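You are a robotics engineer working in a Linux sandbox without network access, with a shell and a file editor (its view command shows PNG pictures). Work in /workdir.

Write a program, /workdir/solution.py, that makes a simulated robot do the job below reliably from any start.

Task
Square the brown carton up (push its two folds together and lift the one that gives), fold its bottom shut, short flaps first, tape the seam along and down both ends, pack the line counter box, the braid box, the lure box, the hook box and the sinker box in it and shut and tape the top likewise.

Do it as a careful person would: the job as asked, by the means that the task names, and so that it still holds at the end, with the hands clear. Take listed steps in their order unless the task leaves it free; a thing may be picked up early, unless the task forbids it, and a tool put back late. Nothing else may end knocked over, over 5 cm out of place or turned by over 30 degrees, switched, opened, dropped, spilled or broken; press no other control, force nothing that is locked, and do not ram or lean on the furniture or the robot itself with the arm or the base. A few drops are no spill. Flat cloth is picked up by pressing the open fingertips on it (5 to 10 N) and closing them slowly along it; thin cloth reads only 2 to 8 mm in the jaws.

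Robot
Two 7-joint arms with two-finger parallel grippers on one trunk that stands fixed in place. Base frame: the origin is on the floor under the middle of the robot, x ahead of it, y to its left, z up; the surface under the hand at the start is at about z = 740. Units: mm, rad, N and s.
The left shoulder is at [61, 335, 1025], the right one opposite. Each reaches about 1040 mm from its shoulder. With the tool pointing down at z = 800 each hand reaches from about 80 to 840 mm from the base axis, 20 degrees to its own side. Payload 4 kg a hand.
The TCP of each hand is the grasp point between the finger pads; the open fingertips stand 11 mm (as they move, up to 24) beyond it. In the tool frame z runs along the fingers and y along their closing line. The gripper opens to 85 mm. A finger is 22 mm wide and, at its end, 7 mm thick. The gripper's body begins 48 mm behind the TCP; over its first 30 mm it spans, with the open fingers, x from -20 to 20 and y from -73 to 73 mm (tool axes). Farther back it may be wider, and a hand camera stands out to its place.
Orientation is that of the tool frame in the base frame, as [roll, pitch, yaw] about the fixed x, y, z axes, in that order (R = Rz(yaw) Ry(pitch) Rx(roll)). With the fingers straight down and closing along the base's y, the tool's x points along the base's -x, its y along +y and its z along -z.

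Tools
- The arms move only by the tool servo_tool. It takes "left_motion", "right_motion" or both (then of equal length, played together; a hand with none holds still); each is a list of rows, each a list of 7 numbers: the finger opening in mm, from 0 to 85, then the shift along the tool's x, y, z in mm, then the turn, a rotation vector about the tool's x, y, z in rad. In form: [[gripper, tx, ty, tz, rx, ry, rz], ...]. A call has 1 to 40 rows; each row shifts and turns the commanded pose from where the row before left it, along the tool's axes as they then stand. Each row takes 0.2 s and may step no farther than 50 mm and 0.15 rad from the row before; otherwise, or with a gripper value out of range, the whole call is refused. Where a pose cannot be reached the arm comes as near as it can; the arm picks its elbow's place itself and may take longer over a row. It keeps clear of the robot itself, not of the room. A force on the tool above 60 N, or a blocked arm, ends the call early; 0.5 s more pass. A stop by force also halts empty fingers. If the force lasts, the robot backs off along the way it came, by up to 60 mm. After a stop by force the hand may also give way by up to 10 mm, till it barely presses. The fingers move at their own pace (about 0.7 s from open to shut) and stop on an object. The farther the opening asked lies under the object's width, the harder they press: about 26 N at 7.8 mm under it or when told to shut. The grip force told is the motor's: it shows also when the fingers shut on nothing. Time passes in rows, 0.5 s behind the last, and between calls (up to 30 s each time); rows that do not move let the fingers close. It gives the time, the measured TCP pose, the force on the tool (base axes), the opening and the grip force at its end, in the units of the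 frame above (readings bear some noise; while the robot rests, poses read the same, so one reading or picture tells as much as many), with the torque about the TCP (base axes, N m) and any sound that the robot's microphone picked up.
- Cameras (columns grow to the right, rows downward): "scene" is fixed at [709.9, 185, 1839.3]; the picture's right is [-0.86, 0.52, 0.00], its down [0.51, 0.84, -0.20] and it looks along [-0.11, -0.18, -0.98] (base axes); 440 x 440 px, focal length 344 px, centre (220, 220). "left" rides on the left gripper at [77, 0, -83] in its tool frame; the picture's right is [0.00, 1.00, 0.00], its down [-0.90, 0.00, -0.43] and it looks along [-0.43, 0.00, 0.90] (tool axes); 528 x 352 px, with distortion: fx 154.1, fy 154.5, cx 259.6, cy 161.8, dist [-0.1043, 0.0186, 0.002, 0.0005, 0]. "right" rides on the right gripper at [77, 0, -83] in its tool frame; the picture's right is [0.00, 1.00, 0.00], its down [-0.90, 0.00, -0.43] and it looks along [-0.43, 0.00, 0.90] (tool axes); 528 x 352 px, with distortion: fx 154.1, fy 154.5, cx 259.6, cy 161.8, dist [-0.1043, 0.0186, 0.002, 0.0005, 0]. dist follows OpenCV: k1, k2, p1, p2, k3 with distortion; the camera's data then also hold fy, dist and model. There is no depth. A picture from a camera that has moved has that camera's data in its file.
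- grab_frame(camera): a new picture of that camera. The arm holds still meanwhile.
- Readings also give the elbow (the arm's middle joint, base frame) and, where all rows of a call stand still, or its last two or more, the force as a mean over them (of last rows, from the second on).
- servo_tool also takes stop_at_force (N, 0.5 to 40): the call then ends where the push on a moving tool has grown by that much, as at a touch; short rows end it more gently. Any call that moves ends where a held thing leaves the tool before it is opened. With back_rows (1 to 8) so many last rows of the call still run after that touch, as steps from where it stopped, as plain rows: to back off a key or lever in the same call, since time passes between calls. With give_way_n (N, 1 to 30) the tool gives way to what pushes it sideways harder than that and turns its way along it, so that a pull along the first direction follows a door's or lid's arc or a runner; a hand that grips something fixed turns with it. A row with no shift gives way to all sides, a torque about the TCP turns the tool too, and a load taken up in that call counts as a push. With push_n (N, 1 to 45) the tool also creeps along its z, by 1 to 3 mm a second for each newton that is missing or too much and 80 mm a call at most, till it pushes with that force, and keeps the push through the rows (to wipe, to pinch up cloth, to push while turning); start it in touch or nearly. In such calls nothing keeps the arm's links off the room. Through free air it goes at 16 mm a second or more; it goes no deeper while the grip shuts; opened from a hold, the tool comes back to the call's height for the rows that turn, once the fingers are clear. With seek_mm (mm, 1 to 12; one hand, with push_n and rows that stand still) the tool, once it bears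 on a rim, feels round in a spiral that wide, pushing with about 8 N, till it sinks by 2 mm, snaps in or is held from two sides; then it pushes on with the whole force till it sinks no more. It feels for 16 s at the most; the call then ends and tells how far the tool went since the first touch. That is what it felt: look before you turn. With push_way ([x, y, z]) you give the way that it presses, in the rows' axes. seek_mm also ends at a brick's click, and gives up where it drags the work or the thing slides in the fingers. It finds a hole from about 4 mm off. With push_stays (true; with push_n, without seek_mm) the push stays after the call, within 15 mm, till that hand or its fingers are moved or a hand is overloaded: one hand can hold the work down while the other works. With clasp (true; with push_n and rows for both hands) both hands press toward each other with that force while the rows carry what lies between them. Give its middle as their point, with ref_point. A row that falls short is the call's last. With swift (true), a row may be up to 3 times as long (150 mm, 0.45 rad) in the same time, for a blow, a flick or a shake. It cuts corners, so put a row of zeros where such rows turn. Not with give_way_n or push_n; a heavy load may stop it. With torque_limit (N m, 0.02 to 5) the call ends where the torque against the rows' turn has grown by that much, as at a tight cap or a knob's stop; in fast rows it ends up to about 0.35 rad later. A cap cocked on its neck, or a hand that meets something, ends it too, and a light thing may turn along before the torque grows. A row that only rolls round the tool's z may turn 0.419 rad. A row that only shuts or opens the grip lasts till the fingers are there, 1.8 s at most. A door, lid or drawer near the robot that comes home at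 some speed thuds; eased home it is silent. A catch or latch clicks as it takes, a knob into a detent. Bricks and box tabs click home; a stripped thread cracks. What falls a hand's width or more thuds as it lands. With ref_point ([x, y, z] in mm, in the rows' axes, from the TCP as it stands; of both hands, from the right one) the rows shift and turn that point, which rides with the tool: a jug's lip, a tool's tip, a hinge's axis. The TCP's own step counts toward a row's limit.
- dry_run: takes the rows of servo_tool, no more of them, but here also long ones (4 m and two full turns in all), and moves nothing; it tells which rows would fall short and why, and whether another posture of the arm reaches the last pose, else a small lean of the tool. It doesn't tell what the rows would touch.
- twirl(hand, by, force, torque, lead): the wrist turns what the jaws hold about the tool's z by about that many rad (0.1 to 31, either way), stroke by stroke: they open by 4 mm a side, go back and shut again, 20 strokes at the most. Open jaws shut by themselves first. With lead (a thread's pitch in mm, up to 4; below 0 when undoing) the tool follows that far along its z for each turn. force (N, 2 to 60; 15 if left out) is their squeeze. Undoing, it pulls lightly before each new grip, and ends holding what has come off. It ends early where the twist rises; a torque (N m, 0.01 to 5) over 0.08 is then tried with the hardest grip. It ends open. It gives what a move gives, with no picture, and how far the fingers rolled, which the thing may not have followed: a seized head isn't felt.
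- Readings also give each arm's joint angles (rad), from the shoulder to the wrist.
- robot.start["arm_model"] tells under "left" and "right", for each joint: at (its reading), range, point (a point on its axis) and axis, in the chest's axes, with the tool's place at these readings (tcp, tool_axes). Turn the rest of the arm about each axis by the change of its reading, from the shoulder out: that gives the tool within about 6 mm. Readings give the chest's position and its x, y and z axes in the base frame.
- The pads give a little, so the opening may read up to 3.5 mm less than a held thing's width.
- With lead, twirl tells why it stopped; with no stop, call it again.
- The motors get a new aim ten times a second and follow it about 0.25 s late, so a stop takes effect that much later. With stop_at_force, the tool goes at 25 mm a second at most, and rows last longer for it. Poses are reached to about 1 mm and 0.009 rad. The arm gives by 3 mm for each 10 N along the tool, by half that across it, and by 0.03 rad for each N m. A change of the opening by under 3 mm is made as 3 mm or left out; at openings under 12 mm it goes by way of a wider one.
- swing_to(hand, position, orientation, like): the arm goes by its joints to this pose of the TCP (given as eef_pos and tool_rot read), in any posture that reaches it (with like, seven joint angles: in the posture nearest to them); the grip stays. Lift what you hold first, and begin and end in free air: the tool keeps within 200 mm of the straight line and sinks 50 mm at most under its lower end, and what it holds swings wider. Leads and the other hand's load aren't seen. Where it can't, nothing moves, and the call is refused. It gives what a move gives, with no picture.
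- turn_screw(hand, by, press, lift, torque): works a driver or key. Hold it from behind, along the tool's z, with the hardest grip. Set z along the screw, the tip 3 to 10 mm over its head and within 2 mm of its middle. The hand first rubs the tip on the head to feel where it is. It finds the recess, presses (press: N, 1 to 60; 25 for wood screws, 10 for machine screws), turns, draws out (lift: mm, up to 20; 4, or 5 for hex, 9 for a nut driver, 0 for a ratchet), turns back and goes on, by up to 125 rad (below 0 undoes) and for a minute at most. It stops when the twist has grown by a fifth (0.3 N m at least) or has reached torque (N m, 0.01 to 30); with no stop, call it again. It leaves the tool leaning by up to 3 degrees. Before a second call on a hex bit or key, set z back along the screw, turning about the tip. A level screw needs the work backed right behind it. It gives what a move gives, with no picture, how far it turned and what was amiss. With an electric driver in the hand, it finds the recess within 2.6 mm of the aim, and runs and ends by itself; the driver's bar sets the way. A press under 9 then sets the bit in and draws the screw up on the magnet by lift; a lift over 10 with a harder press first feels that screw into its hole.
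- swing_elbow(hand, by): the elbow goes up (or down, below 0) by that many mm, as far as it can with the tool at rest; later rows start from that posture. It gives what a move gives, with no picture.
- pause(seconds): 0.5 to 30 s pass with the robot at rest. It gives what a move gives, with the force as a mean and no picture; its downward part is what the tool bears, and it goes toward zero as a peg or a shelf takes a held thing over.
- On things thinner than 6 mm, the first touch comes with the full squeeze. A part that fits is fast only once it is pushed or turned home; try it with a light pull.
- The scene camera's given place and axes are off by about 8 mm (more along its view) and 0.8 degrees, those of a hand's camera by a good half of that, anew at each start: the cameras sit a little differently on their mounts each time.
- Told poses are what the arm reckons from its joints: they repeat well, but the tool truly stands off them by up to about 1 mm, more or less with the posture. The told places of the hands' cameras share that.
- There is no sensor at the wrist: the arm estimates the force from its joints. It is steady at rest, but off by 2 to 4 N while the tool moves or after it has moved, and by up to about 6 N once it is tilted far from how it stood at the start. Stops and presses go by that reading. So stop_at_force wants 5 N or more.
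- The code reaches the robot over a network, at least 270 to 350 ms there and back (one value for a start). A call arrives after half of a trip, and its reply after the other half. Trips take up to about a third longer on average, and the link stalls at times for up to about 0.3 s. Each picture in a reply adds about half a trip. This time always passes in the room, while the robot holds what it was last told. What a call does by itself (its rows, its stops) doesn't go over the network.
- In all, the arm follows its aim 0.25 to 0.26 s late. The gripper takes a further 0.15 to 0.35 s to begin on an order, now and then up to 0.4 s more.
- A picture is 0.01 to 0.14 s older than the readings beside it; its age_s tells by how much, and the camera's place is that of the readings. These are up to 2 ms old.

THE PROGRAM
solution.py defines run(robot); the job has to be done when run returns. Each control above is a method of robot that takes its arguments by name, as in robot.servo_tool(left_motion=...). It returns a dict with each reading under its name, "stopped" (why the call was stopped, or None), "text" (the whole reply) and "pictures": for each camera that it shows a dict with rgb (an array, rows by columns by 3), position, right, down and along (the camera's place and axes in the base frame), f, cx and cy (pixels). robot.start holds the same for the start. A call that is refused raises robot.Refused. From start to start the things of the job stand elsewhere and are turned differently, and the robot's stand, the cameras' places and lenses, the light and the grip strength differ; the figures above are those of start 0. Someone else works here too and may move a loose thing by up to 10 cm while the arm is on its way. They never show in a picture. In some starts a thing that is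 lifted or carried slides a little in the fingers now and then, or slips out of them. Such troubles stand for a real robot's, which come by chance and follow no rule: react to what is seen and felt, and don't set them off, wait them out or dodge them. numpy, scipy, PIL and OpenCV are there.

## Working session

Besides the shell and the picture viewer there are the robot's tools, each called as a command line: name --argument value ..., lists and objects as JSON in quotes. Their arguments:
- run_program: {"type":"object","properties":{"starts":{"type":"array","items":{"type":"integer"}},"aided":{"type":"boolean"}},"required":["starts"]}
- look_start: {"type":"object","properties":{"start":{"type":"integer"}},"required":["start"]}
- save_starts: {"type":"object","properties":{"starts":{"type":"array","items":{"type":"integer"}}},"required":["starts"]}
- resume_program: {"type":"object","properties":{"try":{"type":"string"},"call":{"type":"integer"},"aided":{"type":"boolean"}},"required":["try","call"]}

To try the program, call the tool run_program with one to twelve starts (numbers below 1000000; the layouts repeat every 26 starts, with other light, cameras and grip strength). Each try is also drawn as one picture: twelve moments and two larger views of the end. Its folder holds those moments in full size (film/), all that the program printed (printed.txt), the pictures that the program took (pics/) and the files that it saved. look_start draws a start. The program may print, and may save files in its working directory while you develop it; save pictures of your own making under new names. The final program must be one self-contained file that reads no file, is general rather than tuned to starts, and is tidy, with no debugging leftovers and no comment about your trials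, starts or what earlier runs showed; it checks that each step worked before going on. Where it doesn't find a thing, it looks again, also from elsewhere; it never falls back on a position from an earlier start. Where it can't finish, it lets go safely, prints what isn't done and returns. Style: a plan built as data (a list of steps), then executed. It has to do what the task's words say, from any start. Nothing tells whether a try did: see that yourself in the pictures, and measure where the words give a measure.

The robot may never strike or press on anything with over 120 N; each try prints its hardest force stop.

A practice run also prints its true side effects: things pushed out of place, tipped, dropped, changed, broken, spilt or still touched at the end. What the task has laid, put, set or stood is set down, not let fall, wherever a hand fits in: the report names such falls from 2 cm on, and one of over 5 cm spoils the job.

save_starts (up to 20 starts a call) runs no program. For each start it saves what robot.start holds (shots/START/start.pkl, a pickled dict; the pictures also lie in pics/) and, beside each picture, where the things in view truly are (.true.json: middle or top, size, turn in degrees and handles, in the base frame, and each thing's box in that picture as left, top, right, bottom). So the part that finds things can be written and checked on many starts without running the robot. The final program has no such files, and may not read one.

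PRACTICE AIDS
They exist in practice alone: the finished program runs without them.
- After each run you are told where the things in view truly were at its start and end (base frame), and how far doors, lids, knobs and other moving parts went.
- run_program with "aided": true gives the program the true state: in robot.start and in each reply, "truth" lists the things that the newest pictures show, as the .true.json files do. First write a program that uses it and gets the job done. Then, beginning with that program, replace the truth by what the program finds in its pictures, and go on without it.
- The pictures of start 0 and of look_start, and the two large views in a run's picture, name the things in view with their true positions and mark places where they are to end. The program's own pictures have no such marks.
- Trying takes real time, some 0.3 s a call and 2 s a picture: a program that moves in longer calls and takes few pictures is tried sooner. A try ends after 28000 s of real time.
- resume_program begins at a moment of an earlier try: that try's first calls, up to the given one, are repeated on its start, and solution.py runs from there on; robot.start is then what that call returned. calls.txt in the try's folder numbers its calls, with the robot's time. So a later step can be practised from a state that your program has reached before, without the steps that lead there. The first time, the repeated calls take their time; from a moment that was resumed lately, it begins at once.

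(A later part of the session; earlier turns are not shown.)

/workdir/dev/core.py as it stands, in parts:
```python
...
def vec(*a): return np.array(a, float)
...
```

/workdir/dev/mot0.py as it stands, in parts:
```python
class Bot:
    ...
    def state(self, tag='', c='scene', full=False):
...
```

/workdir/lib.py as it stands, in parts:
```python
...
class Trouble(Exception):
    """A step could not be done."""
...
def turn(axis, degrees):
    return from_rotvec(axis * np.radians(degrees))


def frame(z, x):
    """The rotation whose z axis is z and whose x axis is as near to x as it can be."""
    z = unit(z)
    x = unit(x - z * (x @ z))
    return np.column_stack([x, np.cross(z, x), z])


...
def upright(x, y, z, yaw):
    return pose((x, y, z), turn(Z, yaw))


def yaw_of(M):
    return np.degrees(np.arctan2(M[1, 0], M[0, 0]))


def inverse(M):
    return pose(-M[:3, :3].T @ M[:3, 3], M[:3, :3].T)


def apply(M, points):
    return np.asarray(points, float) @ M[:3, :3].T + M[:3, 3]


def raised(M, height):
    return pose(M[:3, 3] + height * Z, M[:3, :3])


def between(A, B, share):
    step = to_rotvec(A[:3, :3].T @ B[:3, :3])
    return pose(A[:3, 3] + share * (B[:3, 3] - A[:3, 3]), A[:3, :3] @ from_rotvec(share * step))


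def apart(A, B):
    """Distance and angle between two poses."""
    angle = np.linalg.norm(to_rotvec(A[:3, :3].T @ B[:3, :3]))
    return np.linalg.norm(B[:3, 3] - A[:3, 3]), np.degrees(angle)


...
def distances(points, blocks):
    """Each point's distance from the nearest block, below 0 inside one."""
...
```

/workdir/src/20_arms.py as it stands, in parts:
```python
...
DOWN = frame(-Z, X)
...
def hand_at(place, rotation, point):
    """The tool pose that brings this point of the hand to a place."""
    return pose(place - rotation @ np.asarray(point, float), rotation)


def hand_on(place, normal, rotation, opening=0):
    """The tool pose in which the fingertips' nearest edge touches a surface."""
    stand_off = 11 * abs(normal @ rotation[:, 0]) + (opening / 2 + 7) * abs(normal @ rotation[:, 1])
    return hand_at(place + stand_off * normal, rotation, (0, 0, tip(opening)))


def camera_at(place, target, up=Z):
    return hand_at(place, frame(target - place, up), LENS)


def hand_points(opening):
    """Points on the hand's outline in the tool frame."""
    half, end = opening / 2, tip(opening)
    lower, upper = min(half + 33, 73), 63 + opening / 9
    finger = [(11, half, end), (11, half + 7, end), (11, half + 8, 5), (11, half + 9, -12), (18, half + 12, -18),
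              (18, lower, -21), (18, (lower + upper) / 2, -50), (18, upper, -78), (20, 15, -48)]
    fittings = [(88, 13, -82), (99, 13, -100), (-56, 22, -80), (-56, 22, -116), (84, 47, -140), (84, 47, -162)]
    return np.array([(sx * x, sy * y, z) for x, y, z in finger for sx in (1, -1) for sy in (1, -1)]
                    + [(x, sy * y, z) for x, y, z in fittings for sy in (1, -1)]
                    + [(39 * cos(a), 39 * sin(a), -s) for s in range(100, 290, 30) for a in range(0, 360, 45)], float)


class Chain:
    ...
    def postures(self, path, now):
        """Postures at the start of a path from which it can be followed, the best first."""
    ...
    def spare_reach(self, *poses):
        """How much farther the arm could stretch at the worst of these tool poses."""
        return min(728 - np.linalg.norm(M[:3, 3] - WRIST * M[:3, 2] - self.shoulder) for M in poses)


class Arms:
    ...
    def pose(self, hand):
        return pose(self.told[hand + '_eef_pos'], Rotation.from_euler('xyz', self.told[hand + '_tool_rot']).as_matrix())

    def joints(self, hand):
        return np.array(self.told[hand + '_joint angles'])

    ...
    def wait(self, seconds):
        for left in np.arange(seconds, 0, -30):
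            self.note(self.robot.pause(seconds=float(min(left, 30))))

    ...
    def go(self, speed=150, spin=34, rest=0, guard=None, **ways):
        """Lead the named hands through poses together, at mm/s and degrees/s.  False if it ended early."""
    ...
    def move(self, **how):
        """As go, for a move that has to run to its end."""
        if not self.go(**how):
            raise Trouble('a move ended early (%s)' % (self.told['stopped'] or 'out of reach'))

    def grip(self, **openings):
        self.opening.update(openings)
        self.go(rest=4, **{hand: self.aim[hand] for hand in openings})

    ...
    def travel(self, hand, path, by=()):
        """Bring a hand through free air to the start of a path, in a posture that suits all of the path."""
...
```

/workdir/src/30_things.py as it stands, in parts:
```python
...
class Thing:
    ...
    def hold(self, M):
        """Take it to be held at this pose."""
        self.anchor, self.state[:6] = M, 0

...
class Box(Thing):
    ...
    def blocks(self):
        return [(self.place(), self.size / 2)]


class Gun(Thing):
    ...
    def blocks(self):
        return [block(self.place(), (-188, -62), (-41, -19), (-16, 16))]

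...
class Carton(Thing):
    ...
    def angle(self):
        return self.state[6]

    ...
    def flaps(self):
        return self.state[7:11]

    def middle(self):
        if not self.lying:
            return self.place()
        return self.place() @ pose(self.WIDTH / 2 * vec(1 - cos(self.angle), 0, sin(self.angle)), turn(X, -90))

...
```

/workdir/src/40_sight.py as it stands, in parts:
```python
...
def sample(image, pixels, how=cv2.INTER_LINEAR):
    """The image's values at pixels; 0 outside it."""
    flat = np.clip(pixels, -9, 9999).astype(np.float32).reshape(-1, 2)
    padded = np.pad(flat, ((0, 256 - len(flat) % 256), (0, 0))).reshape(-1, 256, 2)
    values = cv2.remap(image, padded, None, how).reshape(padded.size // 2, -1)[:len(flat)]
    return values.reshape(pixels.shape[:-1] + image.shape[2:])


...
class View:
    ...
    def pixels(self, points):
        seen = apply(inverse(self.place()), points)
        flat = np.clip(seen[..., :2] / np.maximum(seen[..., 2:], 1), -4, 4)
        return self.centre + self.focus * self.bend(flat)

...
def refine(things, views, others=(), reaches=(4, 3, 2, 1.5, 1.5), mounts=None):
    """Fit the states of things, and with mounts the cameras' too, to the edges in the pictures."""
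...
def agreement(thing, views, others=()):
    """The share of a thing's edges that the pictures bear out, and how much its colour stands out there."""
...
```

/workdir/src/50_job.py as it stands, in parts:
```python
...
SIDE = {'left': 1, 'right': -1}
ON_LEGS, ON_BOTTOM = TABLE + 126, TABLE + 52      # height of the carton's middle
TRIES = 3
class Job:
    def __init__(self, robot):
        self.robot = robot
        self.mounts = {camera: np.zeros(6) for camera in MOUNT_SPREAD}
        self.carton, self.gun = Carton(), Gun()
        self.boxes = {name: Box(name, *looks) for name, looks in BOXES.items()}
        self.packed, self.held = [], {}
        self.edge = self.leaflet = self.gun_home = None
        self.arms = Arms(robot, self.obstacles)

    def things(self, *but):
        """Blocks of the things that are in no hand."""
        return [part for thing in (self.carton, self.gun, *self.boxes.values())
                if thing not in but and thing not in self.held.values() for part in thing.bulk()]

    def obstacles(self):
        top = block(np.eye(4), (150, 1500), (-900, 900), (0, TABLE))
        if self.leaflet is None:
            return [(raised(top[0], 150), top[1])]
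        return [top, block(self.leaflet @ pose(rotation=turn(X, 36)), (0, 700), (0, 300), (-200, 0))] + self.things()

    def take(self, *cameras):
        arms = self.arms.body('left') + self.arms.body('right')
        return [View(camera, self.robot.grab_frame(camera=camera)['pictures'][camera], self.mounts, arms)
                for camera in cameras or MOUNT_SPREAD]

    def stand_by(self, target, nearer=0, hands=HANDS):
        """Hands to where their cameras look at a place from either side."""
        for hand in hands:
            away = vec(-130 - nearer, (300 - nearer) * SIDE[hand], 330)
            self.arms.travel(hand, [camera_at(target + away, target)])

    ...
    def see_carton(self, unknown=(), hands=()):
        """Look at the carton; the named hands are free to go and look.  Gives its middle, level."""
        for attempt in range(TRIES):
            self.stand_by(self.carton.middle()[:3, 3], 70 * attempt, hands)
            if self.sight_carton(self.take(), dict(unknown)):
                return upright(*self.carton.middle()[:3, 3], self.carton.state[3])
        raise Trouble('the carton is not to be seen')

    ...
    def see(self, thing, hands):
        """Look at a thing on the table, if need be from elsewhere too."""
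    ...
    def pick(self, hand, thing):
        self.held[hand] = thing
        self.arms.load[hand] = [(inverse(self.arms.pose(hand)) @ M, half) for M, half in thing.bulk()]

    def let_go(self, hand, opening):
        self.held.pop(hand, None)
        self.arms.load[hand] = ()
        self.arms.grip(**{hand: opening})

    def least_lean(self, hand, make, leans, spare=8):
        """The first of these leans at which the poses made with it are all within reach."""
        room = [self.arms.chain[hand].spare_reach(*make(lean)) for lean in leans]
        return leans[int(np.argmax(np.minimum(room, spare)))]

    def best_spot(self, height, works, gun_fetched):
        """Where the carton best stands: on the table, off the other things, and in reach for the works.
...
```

```bash
cd /workdir; cat > src/70_shut.py <<'E'


# ---------------------------------------------------------------- folding the flaps
# Poses are in the standing carton's frame: x along the seam to the robot's left, y towards the robot.

def on_flap(out, folded, along_flap):
    """A place on the outer face of the flap on this side, and that face's normal."""
    hinge = 112 * out + 47 * Z if abs(out[0]) > 0.5 else 77 * out + 51 * Z
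    normal = cos(folded) * out + sin(folded) * Z
    return hinge + along_flap * (cos(folded) * Z - sin(folded) * out) + 2 * normal, normal


def short_finger(hand, folded, off=0):
    out, lean = SIDE[hand] * X, np.interp(folded, (0, 90, 135), (40, 25, 15))
    place, normal = on_flap(out, folded, 60)
    return hand_on(place + off * normal, normal, frame(-sin(lean) * out - cos(lean) * Z, out))


def long_finger(hand, folded, off=0, inward=0):
    end = SIDE[hand] * X
    place, normal = on_flap(-SIDE[hand] * Y, folded, 60)
    return hand_on(place + off * normal + np.interp(folded, (30, 80), (-3, 15)) * end, normal,
                   turn(X, -inward) @ frame(-sin(35) * end - cos(35) * Z, end))


def bar(x, z, y):
    """The shut right hand, nearly level, with its fingers across the seam."""
    return hand_at(vec(x, y, z), frame(-cos(14) * Y - sin(14) * Z, Z), (-11, 0, 24))


def closing_works():
    return [('left', [short_finger('left', 0, 20), short_finger('left', 60), raised(long_finger('left', 0, 10, 10), 15),
                      gun_at(-160, 0, 88) @ GUN_GRASP, gun_at(160, 0, 50) @ GUN_GRASP]),
            ('right', [short_finger('right', 0, 20), short_finger('right', 120), long_finger('right', 0, 10),
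                       bar(40, 120, -40), bar(-60, 75, 110)])]


def fold_short_flaps(job, overbent):
    """Bend both short flaps well past the level and keep them there, so that they spring back to it."""
    arms, carton = job.arms, job.carton
    arms.opening.update(left=0, right=0)
    for _ in range(2 * TRIES):
        W = job.see_carton({7: (-8, 96), 9: (-8, 96)} if carton.flaps.max() > 20 else ())
        first = {'left': carton.flaps[0], 'right': carton.flaps[2]}
        if min(first.values()) > 83:
            return

        def stroke(hand):
            return [W @ short_finger(hand, folded) for folded in np.linspace(first[hand], overbent, 12)]

        for hand in HANDS:
            arms.travel(hand, [W @ short_finger(hand, first[hand], 25)] + stroke(hand))
        before, W = W, job.see_carton()
        if max(apart(before, W)) > 12:
            continue
        arms.move(**{hand: stroke(hand) for hand in HANDS}, speed=40)
        arms.wait(45)
        arms.move(**{hand: [W @ short_finger(hand, folded, 3) for folded in (120, 100, 85)]
                     + [W @ raised(short_finger(hand, 75, 3), 90)] for hand in HANDS}, speed=60)
        carton.flaps[::2] = 88
    raise Trouble('the short flaps do not stay down')


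def fold_long_flaps(job, overbent):
    """Fold both long flaps onto the short ones and keep them there, so that they stay half shut."""
    arms, carton = job.arms, job.carton
    for _ in range(2 * TRIES):
        W = job.see_carton({8: (-8, 92), 10: (-8, 92)} if carton.flaps[1::2].max() > 10 else ())
        first = {'left': carton.flaps[3], 'right': carton.flaps[1]}
        if min(first.values()) > 38:
            return
        inward = {'left': job.least_lean('left', lambda lean: [W @ raised(long_finger('left', 0, 15, lean), 30)],
                                         (0, 5, 10, 15)), 'right': 0}

        def finger(hand, folded, off=0):
            return W @ long_finger(hand, folded, off, inward[hand])

        def stroke(hand):
            return [finger(hand, folded) for folded in np.linspace(first[hand], 93, 9)]

        for hand in HANDS:
            arms.travel(hand, [raised(finger(hand, first[hand], 15), 30), finger(hand, first[hand], 12)] + stroke(hand))
        before, W = W, job.see_carton()
        if max(apart(before, W)) > 12:
            continue
        arms.move(**{hand: finger(hand, first[hand], 12) for hand in HANDS})
        if arms.go(**{hand: stroke(hand) for hand in HANDS}, speed=25, guard=16):
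            arms.wait(60)
            arms.move(**{hand: [finger(hand, folded, 3) for folded in (80, 65, 50, 38)]
                         + [raised(finger(hand, 38, 3), 50)] for hand in HANDS}, speed=50)
            carton.flaps[1::2] = 50
        else:
            arms.move(**{hand: raised(finger(hand, 0, 15), 30) for hand in HANDS}, speed=50)
            carton.flaps[::2] = 75
            carton.flaps[1::2] = 11
            fold_short_flaps(job, overbent)
    raise Trouble('the long flaps do not fold')


# ---------------------------------------------------------------- the tape gun

GUN_GRASP = pose((-95, -30, 5), frame(vec(sin(52), 0, -cos(52)), Z))
HANDLE_END = vec(-178, -30, 6)


def end_pinch(G, askew=0):
    """The left hand round the very end of the gun's handle, coming from behind it."""
    return G @ pose(HANDLE_END, turn(Z, askew) @ frame(vec(cos(25), 0, -sin(25)), Z))


def shove_gun(job, plan):
    """Slide the gun on the table by the end of its handle.

    From the gun's pose, plan gives how far to swivel it about its roll and how far then to pull it.
    """
    arms, G = job.arms, job.gun.place()
    arms.opening['left'] = 60
    for _ in range(TRIES):
        swivel, pull = plan(G)
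        turned = G @ upright(0, 0, 0, swivel)
        goal = turned @ pose((-pull, 0, 0))
        arc = [end_pinch(G @ upright(0, 0, 0, a), swivel - a) for a in np.linspace(0, swivel, 5)]
        arms.travel('left', [arc[0] @ pose((0, 0, -80))] + arc + [end_pinch(goal), end_pinch(goal) @ pose((0, 0, -60))])
        before, G = G, job.see(job.gun, ['left'])
        if max(apart(before, G)) < 6:
            break
    arms.move(left=arc[0], speed=60)
    arms.opening['left'] = 42
    arms.move(left=arc, speed=25)
    arms.grip(left=0)
    if arms.width('left') > 15:
        arms.go(left=end_pinch(goal), speed=40, rest=1)
        job.gun.put(goal)
    arms.grip(left=60)
    arms.move(left=arms.aim['left'] @ pose((0, 0, -60)))
    job.see(job.gun, ['left'])


def draw_gun_near(job):
    """Swivel and pull the gun no farther than it takes for the left hand to reach round its handle."""
    chain = job.arms.chain['left']

    def plan(G):
        turned = (yaw_of(G) - yaw_of(job.gun_home) + 180) % 360 - 180
        least = next((a for a in range(0, 30, 2) if chain.spare_reach(end_pinch(G, a)) > 5), 30)
        ways = [(a, pull) for a in range(least, int(max(least, 21 - turned)) + 1) for pull in range(0, 200, 5)]
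        return max(ways, key=lambda way: 9 * min(10, chain.spare_reach(
            G @ upright(0, 0, 0, way[0]) @ pose((-way[1], 0, 0)) @ GUN_GRASP)) - way[0] - way[1])

    for _ in range(TRIES):
        if chain.spare_reach(job.gun.place() @ GUN_GRASP) > 3:
            return
        shove_gun(job, plan)
    if chain.spare_reach(job.gun.place() @ GUN_GRASP) < 0:
        raise Trouble('the tape gun is out of reach')


def push_gun_home(job):
    def plan(G):
        return 0, -apply(inverse(G), job.gun_home[:3, 3])[0]

    for _ in range(TRIES):
        if abs(plan(job.gun.place())[1]) < 22:
            return
        shove_gun(job, plan)
    raise Trouble('the tape gun is not back in its place')


def gun_at(x, z, pitch):
    """The gun with its roller's axle at (x, z) over the seam and its handle raised by this angle."""
    nose, back = -cos(pitch) * X - sin(pitch) * Z, cos(pitch) * Z - sin(pitch) * X
    return pose((x, 0, z), np.column_stack([nose, back, Y])) @ pose(-Gun.ROLLER)


def see_held(job, hand, spread, cameras):
    """Measure how the thing in a hand has slid; gives the hand's pose in its frame, or None if it is gone."""
    arms, thing = job.arms, job.held[hand]
    if arms.width(hand) < 15:
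        return None
    thing.hold(arms.pose(hand) @ job.grasp[hand])
    usual, thing.spread = thing.spread, vec(*spread)
    views = job.take(*cameras)
    refine([thing], views, job.things(), (9, 6, 4, 3, 2, 1.5))
    thing.spread = usual
    if agreement(thing, views, job.things())[0] > 0.35:
        job.grasp[hand] = inverse(arms.pose(hand)) @ thing.place()
    return inverse(job.grasp[hand])


def fetch_gun(job, then):
    """Take the gun by its handle and bring it to the first of some poses."""
    arms, gun = job.arms, job.gun
    for _ in range(2 * TRIES):
        draw_gun_near(job)
        G = gun.place()
        grasp = G @ GUN_GRASP
        arms.opening['left'] = 60
        arms.travel('left', [grasp @ pose((0, 0, -110)), grasp, raised(grasp @ pose((0, 0, -30)), 150)])
        if max(apart(job.see(gun, ['left']), G)) > 15 or arms.chain['left'].spare_reach(gun.place() @ GUN_GRASP) < 0:
            continue
        job.gun_rest = gun.place()
        grasp = job.gun_rest @ GUN_GRASP
        arms.move(left=grasp @ pose((0, 0, -55)))
        arms.move(left=grasp, speed=60, rest=1)
        arms.grip(left=0)
        if 19 < arms.width('left') < 26:
            job.pick('left', gun)
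            arms.move(left=[raised(grasp, 25), raised(grasp @ pose((0, 0, -30)), 150)], speed=80)
            arms.travel('left', [M @ GUN_GRASP for M in then], by=GUN_DETOURS)
            return
        arms.grip(left=60)
        arms.move(left=grasp @ pose((0, 0, -110)))
    raise Trouble('the tape gun cannot be taken')


def lay_gun_down(job):
    arms = job.arms
    rest = job.gun_rest @ inverse(job.grasp['left'])
    arms.travel('left', [raised(rest @ pose((0, 0, -30)), 150), raised(rest, 25), rest], by=GUN_DETOURS)
    arms.move(left=raised(rest, 25), speed=100)
    arms.go(left=raised(rest, -1), speed=25, rest=1, guard=12)
    job.gun.put(job.gun_rest)
    job.let_go('left', 60)
    arms.move(left=arms.aim['left'] @ pose((0, 0, -110)))
    job.see(job.gun, ['left'])


GUN_DETOURS = [pose((x, y, 1150), frame(vec(0.8, -0.3, -0.5), Z)) for x, y in ((750, 350), (680, 200))]

# Where the roller's axle is aimed (x, z) and the handle's pitch.  The aim lies a little inside the carton,
# and the springs of arm and grip turn that into the roller's pressure.
UP_THE_NEAR_END = [(-135, -5, 88), (-115, -5, 88), (-115, 48, 88), (-118, 62, 88), (-113, 70, 88), (-99, 69, 88),
                   (-88, 61, 88), (-70, 60, 88)]
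ALONG_THE_SEAM = [(0, 60, 65), (80, 60, 40)]
DOWN_THE_FAR_END = [(110, 60, 35), (119, 59, 33), (123, 54, 31), (121, 45, 30), (113, 42, 30), (113, 0, 30)]
CUTTING = [(115, 0, pitch) for pitch in (40, 47, 52, 56, 60)]
AWAY = [(140, 0, 56), (170, 40, 56)]


def hold_flaps(job, W):
    """Press the long flaps down with the right hand."""
    arms = job.arms
    way = [W @ bar(40, z, y) for z, y in ((125, -40), (75, -34), (55, -16), (45, -12))]
    arms.opening['right'] = 0
    arms.travel('right', way + [W @ bar(40, 75, 110), W @ bar(-60, 75, 110), W @ bar(-60, 45, -2)])
    arms.move(right=way, speed=40, rest=1)
    job.carton.flaps[:] = 89


def run_tape(job):
    """Lay one strip up the near end, along the seam and down the far end, and cut it."""
    arms = job.arms
    hold_flaps(job, job.see_carton(hands=['left']))
    W = job.see_carton()
    track = [(-165, 30, 88)] + UP_THE_NEAR_END + ALONG_THE_SEAM + DOWN_THE_FAR_END + CUTTING + AWAY
    for _ in range(TRIES):
        fetch_gun(job, [W @ gun_at(*station) for station in track])
        grasp = see_held(job, 'left', (6, 1, 3, 1, 2, 4), ('left', 'scene'))
        if grasp is None:
            job.let_go('left', 60)
            job.gun.put(job.gun_rest)
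            job.see(job.gun, ['left'])
        elif max(apart(grasp, GUN_GRASP)) > 12:
            lay_gun_down(job)
        else:
            break
    else:
        raise Trouble('the tape gun does not stay in the hand')

    def roll(stations, speed=30):
        arms.move(left=[W @ gun_at(*station) @ grasp for station in stations], speed=speed, rest=1)

    roll(UP_THE_NEAR_END)
    arms.move(right=[raised(arms.aim['right'], 25), W @ bar(40, 75, 110)])
    roll(ALONG_THE_SEAM, 45)
    arms.move(right=[W @ bar(-60, 75, 110), W @ bar(-60, 70, -2)])
    arms.move(right=W @ bar(-60, 44, -2), speed=20, rest=1)
    W = job.see_carton()
    roll(DOWN_THE_FAR_END)
    arms.heard = ''
    for station in CUTTING:
        roll([station])
        if 'snap' in arms.heard:
            break
    roll(AWAY, 60)
    arms.move(right=[W @ bar(-60, 75, -2), W @ bar(-60, 130, 100)])
    lay_gun_down(job)


def tape_shows(view, W, strip, beside):
    """How much the colour along a strip on the carton differs from that on both sides of it."""
    colours = [np.log(np.median(sample(view.rgb, view.pixels(apply(W, strip + k * beside))), axis=0) + 10)
               for k in (0, -1, 1)]
    return min(np.linalg.norm(colours[0] - other) for other in colours[1:])


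def taped(job):
    """Whether tape is seen down both ends and along the seam."""
    W = job.carton.middle()
    for hand in HANDS:
        eye = W @ camera_at(vec(SIDE[hand] * 300, 30, 190), vec(SIDE[hand] * 100, 0, 20))
        job.arms.travel(hand, [eye])
    W, marks = job.see_carton(), []
    for hand, view in zip(HANDS, job.take(*HANDS)):
        down = np.array([(SIDE[hand] * 114, y, z) for y in range(-12, 13, 4) for z in range(12, 26, 3)])
        top = np.array([(SIDE[hand] * x, y, 54) for y in (-15, -10, 10, 15) for x in range(10, 80, 8)])
        marks += [tape_shows(view, W, strip, 48 * Y) for strip in (down, top)]
    return min(marks) > 0.1


def tape_seam(job):
    for _ in range(TRIES):
        run_tape(job)
        if taped(job):
            return
    raise Trouble('the tape does not show all along')


# ---------------------------------------------------------------- turning the carton over

def clasp(hand, rolled, off, lifted):
    """The open hand with its fingertips at an end wall, while the carton is rolled about its seam."""
    end, pitch = SIDE[hand] * X, 30 - rolled * 65 / 180
    return raised(pose(rotation=turn(X, rolled)) @ hand_on((114 + off) * end, end, frame(-cos(pitch) * end - sin(pitch) * Z, -Z), 85), lifted)


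def turn_over(job):
    """Clasp the carton by its ends, roll it half a turn and set it down on its taped bottom."""
    arms, carton = job.arms, job.carton
    packing = [('left', [raised(hand_at(vec(x, -20, 0), turn(X, -16) @ DOWN, (0, 0, 0)), 170) for x in (0, 48)]),
               ('right', [raised(hand_at(vec(-48, -20, 0), turn(Y, -8) @ turn(X, -16) @ DOWN, (0, 0, 0)), 170)])]
    goal = job.best_spot(ON_BOTTOM + 1, packing + closing_works(), 60)
    arms.opening.update(left=85, right=85)
    W = carton.middle()
    for _ in range(TRIES):
        W = upright(*W[:3, 3], yaw_of(W))
        high = raised(goal, W[2, 3] - goal[2, 3])
        ways = {hand: [between(W, high, a / 180) @ clasp(hand, a, -4, 85) for a in range(0, 181, 15)]
                + [goal @ clasp(hand, 180, -4, 20)] for hand in HANDS}
        for hand in HANDS:
            arms.travel(hand, [W @ clasp(hand, 0, 50, 20), W @ clasp(hand, 0, 0, 0)] + ways[hand])
        before, W = W, job.see_carton()
        if max(apart(before, W)) < 8:
            break
    arms.move(**{hand: W @ clasp(hand, 0, 8, 0) for hand in HANDS}, speed=80)
    arms.move(**{hand: W @ clasp(hand, 0, -4, 0) for hand in HANDS}, speed=15, rest=1)
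    arms.move(**{hand: W @ clasp(hand, 0, -4, 40) for hand in HANDS}, speed=60)
    arms.move(**ways, speed=80, spin=28)
    arms.move(**{hand: goal @ clasp(hand, 180, -4, 0) for hand in HANDS}, speed=25, rest=2)
    arms.move(**{hand: [goal @ clasp(hand, 180, 15, 0), goal @ clasp(hand, 180, 50, 70)] for hand in HANDS}, speed=80)
    carton.put(raised(goal, -1))
    carton.state[6:] = [180 - carton.angle] + [0] * 4 + [90] * 4
    job.see_carton(hands=HANDS)
E
cat > src/80_pack.py <<'E'


# ---------------------------------------------------------------- packing

def packing_ways(job, box, x, y, base, tilt):
    """Ways to take a box and set it in the carton, the best first: hand, grasp and the box's pose in the carton.

    The hand is nearly as wide as the carton, so it tilts to bring the box near a long wall.
    """
    W, width = job.carton.middle(), box.size[1]
    inside = job.carton.blocks() + [part for other in job.packed for part in other.blocks()]
    around = job.things(box) + job.obstacles()[:2]
    slot = W @ pose((x, y, base - 41 + width / 2 * abs(sin(tilt))), turn(X, tilt)) @ pose((0, 0, box.size[2] / 2))
    narrow, wide = hand_points(width + 7), hand_points(width + 16)
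    ways = []
    for lean, facing, off in itertools.product(range(-30, 31, 10), (1, -1), (0, -12 * np.sign(x))):
        grasp = pose((off, 0, max(box.size[2] / 2 + 3, 34 - box.size[2] / 2)), frame(vec(sin(lean), 0, -cos(lean)), facing * X))
        room, shift = max((distances(apply(slot @ grasp, narrow) + k * W[:3, 1], inside).min() - abs(k) / 10, k)
                          for k in range(-8, 9, 2))
        goal = pose(shift * W[:3, 1]) @ slot
        for turned, hand in itertools.product((0, 180), HANDS):
            taken = box.place() @ upright(0, 0, 0, turned) @ grasp
            free = distances(apply(taken, wide), around).min()
            reach = job.arms.chain[hand].spare_reach(taken, raised(taken, 90), raised(goal @ grasp, OVER_THE_FLAPS - base))
            mark = 3 * min(room, 5) + 2 * min(free, 8) + min(reach, 30) / 3 - abs(lean) / 10 - abs(off) / 6
            ways.append((mark - 100 * (min(room + 2, free, reach) < 0), hand, turned, grasp, goal))
    return [way[1:] for way in sorted(ways, key=lambda way: -way[0])]


OVER_THE_FLAPS = 182


def sweep(job, hand, box):
    """Push a box that was just let go against the far wall with the shut fingers, to make room for the next row."""
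    arms, W = job.arms, job.carton.middle()
    held = inverse(W) @ arms.aim[hand]
    x, y = apply(inverse(W), box.place()[:3, 3])[:2]
    straight = frame(held[:3, 2] * (1, 0, 1), held[:3, 0] * (1, 0, 1))
    x = apply(held, (0, 0, 24))[0]

    def finger(y, z, tilt):
        return W @ hand_at(vec(x, y, z), turn(X, -tilt) @ straight, (0, 0, 24))

    arms.move(**{hand: raised(arms.aim[hand], 40)}, speed=60)
    arms.grip(**{hand: 0})
    arms.move(**{hand: finger(9, 8, 0)}, speed=60)
    if arms.go(**{hand: finger(9, -26, 0)}, speed=25, guard=8):
        arms.go(**{hand: finger(-15, -26, 9)}, speed=20, rest=1, guard=8)
        box.put(W @ pose((apply(inverse(W), box.place()[:3, 3])[0], -48, box.size[2] / 2 - 44)))
    arms.move(**{hand: [finger(-4, -15, 3), finger(0, 140, 0)]}, speed=100)


def take_box(job, box, slot):
    """Take a box off the table; gives the hand, the grasp and where the box is to go, or None."""
    arms = job.arms
    for hand, turned, grasp, goal in packing_ways(job, box, *slot)[:8]:
        taken = box.place() @ upright(0, 0, 0, turned) @ grasp
        path = [raised(taken, 90), taken, raised(taken, 90)]
        if arms.chain[hand].postures(path + [raised(goal @ grasp, OVER_THE_FLAPS - slot[2]), goal @ grasp], arms.joints(hand)):
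            break
    job.stand_by(job.carton.middle()[:3, 3], -60, [other for other in HANDS if other != hand])
    arms.opening[hand] = box.size[1] + 16
    arms.travel(hand, path + [raised(goal @ grasp, OVER_THE_FLAPS - slot[2]), goal @ grasp])
    before = box.place()
    if max(apart(job.see(box, [hand]), before)) > 10:
        return None
    taken = box.place() @ upright(0, 0, 0, turned) @ grasp
    arms.move(**{hand: raised(taken, 35)}, speed=100)
    if arms.go(**{hand: taken}, speed=25, rest=1, guard=12):
        arms.grip(**{hand: box.size[1] - 4})
        if abs(arms.width(hand) - box.size[1] + 0.5) < 2:
            box.put(box.place() @ upright(0, 0, 0, turned))
            job.pick(hand, box)
            arms.move(**{hand: raised(taken, 90)}, speed=100)
            return hand, goal
        arms.grip(**{hand: box.size[1] + 16})
    arms.move(**{hand: raised(taken, 90)})
    job.see(box, [hand])
    return None


def pack(job, name, slot, swept):
    arms, box = job.arms, job.boxes[name]
    for _ in range(2 * TRIES):
        job.see_carton()
        job.see(box, HANDS)
        taken = take_box(job, box, slot)
        if taken is None:
            continue
        hand, goal = taken
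        planned = goal @ inverse(job.grasp[hand])
        arms.travel(hand, [raised(planned, OVER_THE_FLAPS - slot[2]), planned])
        before = job.carton.middle()
        job.see_carton()
        goal = job.carton.middle() @ inverse(before) @ goal
        see_held(job, hand, (6, 0, 4, 0, 0, 6), [hand])
        planned = pose(goal[:3, 3] - apply(planned, job.grasp[hand][:3, 3])) @ planned
        arms.move(**{hand: raised(planned, OVER_THE_FLAPS - slot[2])})
        arms.move(**{hand: raised(planned, 55)}, speed=80)
        arms.go(**{hand: planned}, speed=25, rest=1, guard=10)
        job.let_go(hand, box.size[1] + 7)
        box.put(upright(*goal[:2, 3], ON_BOTTOM - 44 + slot[2] + box.size[2] / 2, yaw_of(goal)))
        job.packed.append(box)
        if swept:
            sweep(job, hand, box)
        else:
            arms.move(**{hand: raised(arms.aim[hand], 170 - slot[2])}, speed=100)
        return
    raise Trouble('the %s cannot be taken' % name)


def clear_hands(job):
    job.arms.grip(left=85, right=85)
    job.stand_by(job.carton.middle()[:3, 3], -40)
E
cat > src/90_plan.py <<'E'


# ---------------------------------------------------------------- the plan

# A box's slot: x and y in the carton, the height of what it stands on, and the hand's tilt.
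PLAN = [
    ('look round', look_round),
    ('slide the flat carton to a free place', slide_flat),
    ('bring the tape gun within reach', draw_gun_near),
    ('square the carton up', square_up),
    ('stand the carton bottom up', stand_up),
    ('fold the short flaps of the bottom', fold_short_flaps, 135),
    ('fold the long flaps of the bottom', fold_long_flaps, 135),
    ('tape the bottom', tape_seam),
    ('turn the carton over', turn_over),
    ('pack the line counter box', pack, 'line counter box', (-48, -29, 0, -16), True),
    ('pack the braid box', pack, 'braid box', (48, -29, 0, -16), True),
    ('pack the lure box', pack, 'lure box', (-42, 27, 0, 14), False),
    ('pack the hook box', pack, 'hook box', (60, 27, 0, 14), False),
    ('pack the sinker box', pack, 'sinker box', (-12, 22, 28, 12), False),
    ('fold the short flaps of the top', fold_short_flaps, 128),
    ('fold the long flaps of the top', fold_long_flaps, 128),
    ('tape the top', tape_seam),
    ('push the tape gun back to its place', push_gun_home),
    ('take the hands away', clear_hands),
]


def give_up(job):
    """Set down what is held and draw the hands back."""


def run(robot):
    job = Job(robot)
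    for number, (_, step, *details) in enumerate(PLAN):
        try:
            step(job, *details)
        except (Trouble, robot.Refused) as trouble:
            print('Stopped: %s.  Not done: %s.' % (trouble, '; '.join(entry[0] for entry in PLAN[number:])))
            give_up(job)
            return
    print('The carton is packed and taped.')
E
python - <<'E'
p='/workdir/src/50_job.py'; s=open(p).read()
s=s.replace("self.packed, self.held = [], {}","self.packed, self.held, self.grasp = [], {}, {}      # a grasp is a held thing's pose in the tool frame")
s=s.replace("self.gun_home = None","self.gun_home = self.gun_rest = None")
s=s.replace("        self.held[hand] = thing\n","        self.held[hand], self.grasp[hand] = thing, inverse(self.arms.pose(hand)) @ thing.place()\n")
open(p,'w').write(s)
p='/workdir/src/20_arms.py'; s=open(p).read()
s=s.replace('''    finger = [(11, half, end), (11, half + 7, end), (11, half + 8, 5), (11, half + 9, -12), (18, half + 12, -18),
              (18, lower, -21), (18, (lower + upper) / 2, -50), (18, upper, -78), (20, 15, -48)]
''','''    profile = np.array([(11, half, end), (11, half + 7, end), (11, half + 9, -12), (18, half + 12, -18),
                        (18, lower, -21), (18, upper, -78)])
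    finger = [*np.linspace(profile[:-1], profile[1:], 4).reshape(-1, 3), (20, 15, -48)]
''').replace("range(100, 290, 30)","range(100, 290, 20)")
open(p,'w').write(s)
E
grep -n "rip\|row" runs/029_start4/printed.txt | head -3; cat dev/spy.py; python -c "
import json;d=json.load(open('/workdir/runs/031_start4/pics/254_right.json'));print(d)"; ls runs/031_start4/pics | wc -l
```

```text
class Spy:
    def __init__(self, r): self._r=r; self.start=r.start; self.Refused=r.Refused
    def __getattr__(self, n):
        f=getattr(self._r,n)
        def g(**k):
            r=f(**k)
            for l in r.get('text','').split('\n'):
                if 'heard' in l: print('<%s %s>'%(n[:5],l[6:]),end=' ')
            return r
        return g
{'position': [586.6, 164.8, 866.6], 'right': [0.937, 0.07, 0.3424], 'down': [-0.1365, -0.8285, 0.543], 'along': [0.3217, -0.5555, -0.7668], 'f': 154.1, 'cx': 259.6, 'cy': 161.8, 'fy': 154.5, 'dist': [-0.1043, 0.0186, 0.002, 0.0005, 0], 'model': 'radial', 'age_s': 0.039}
54
```

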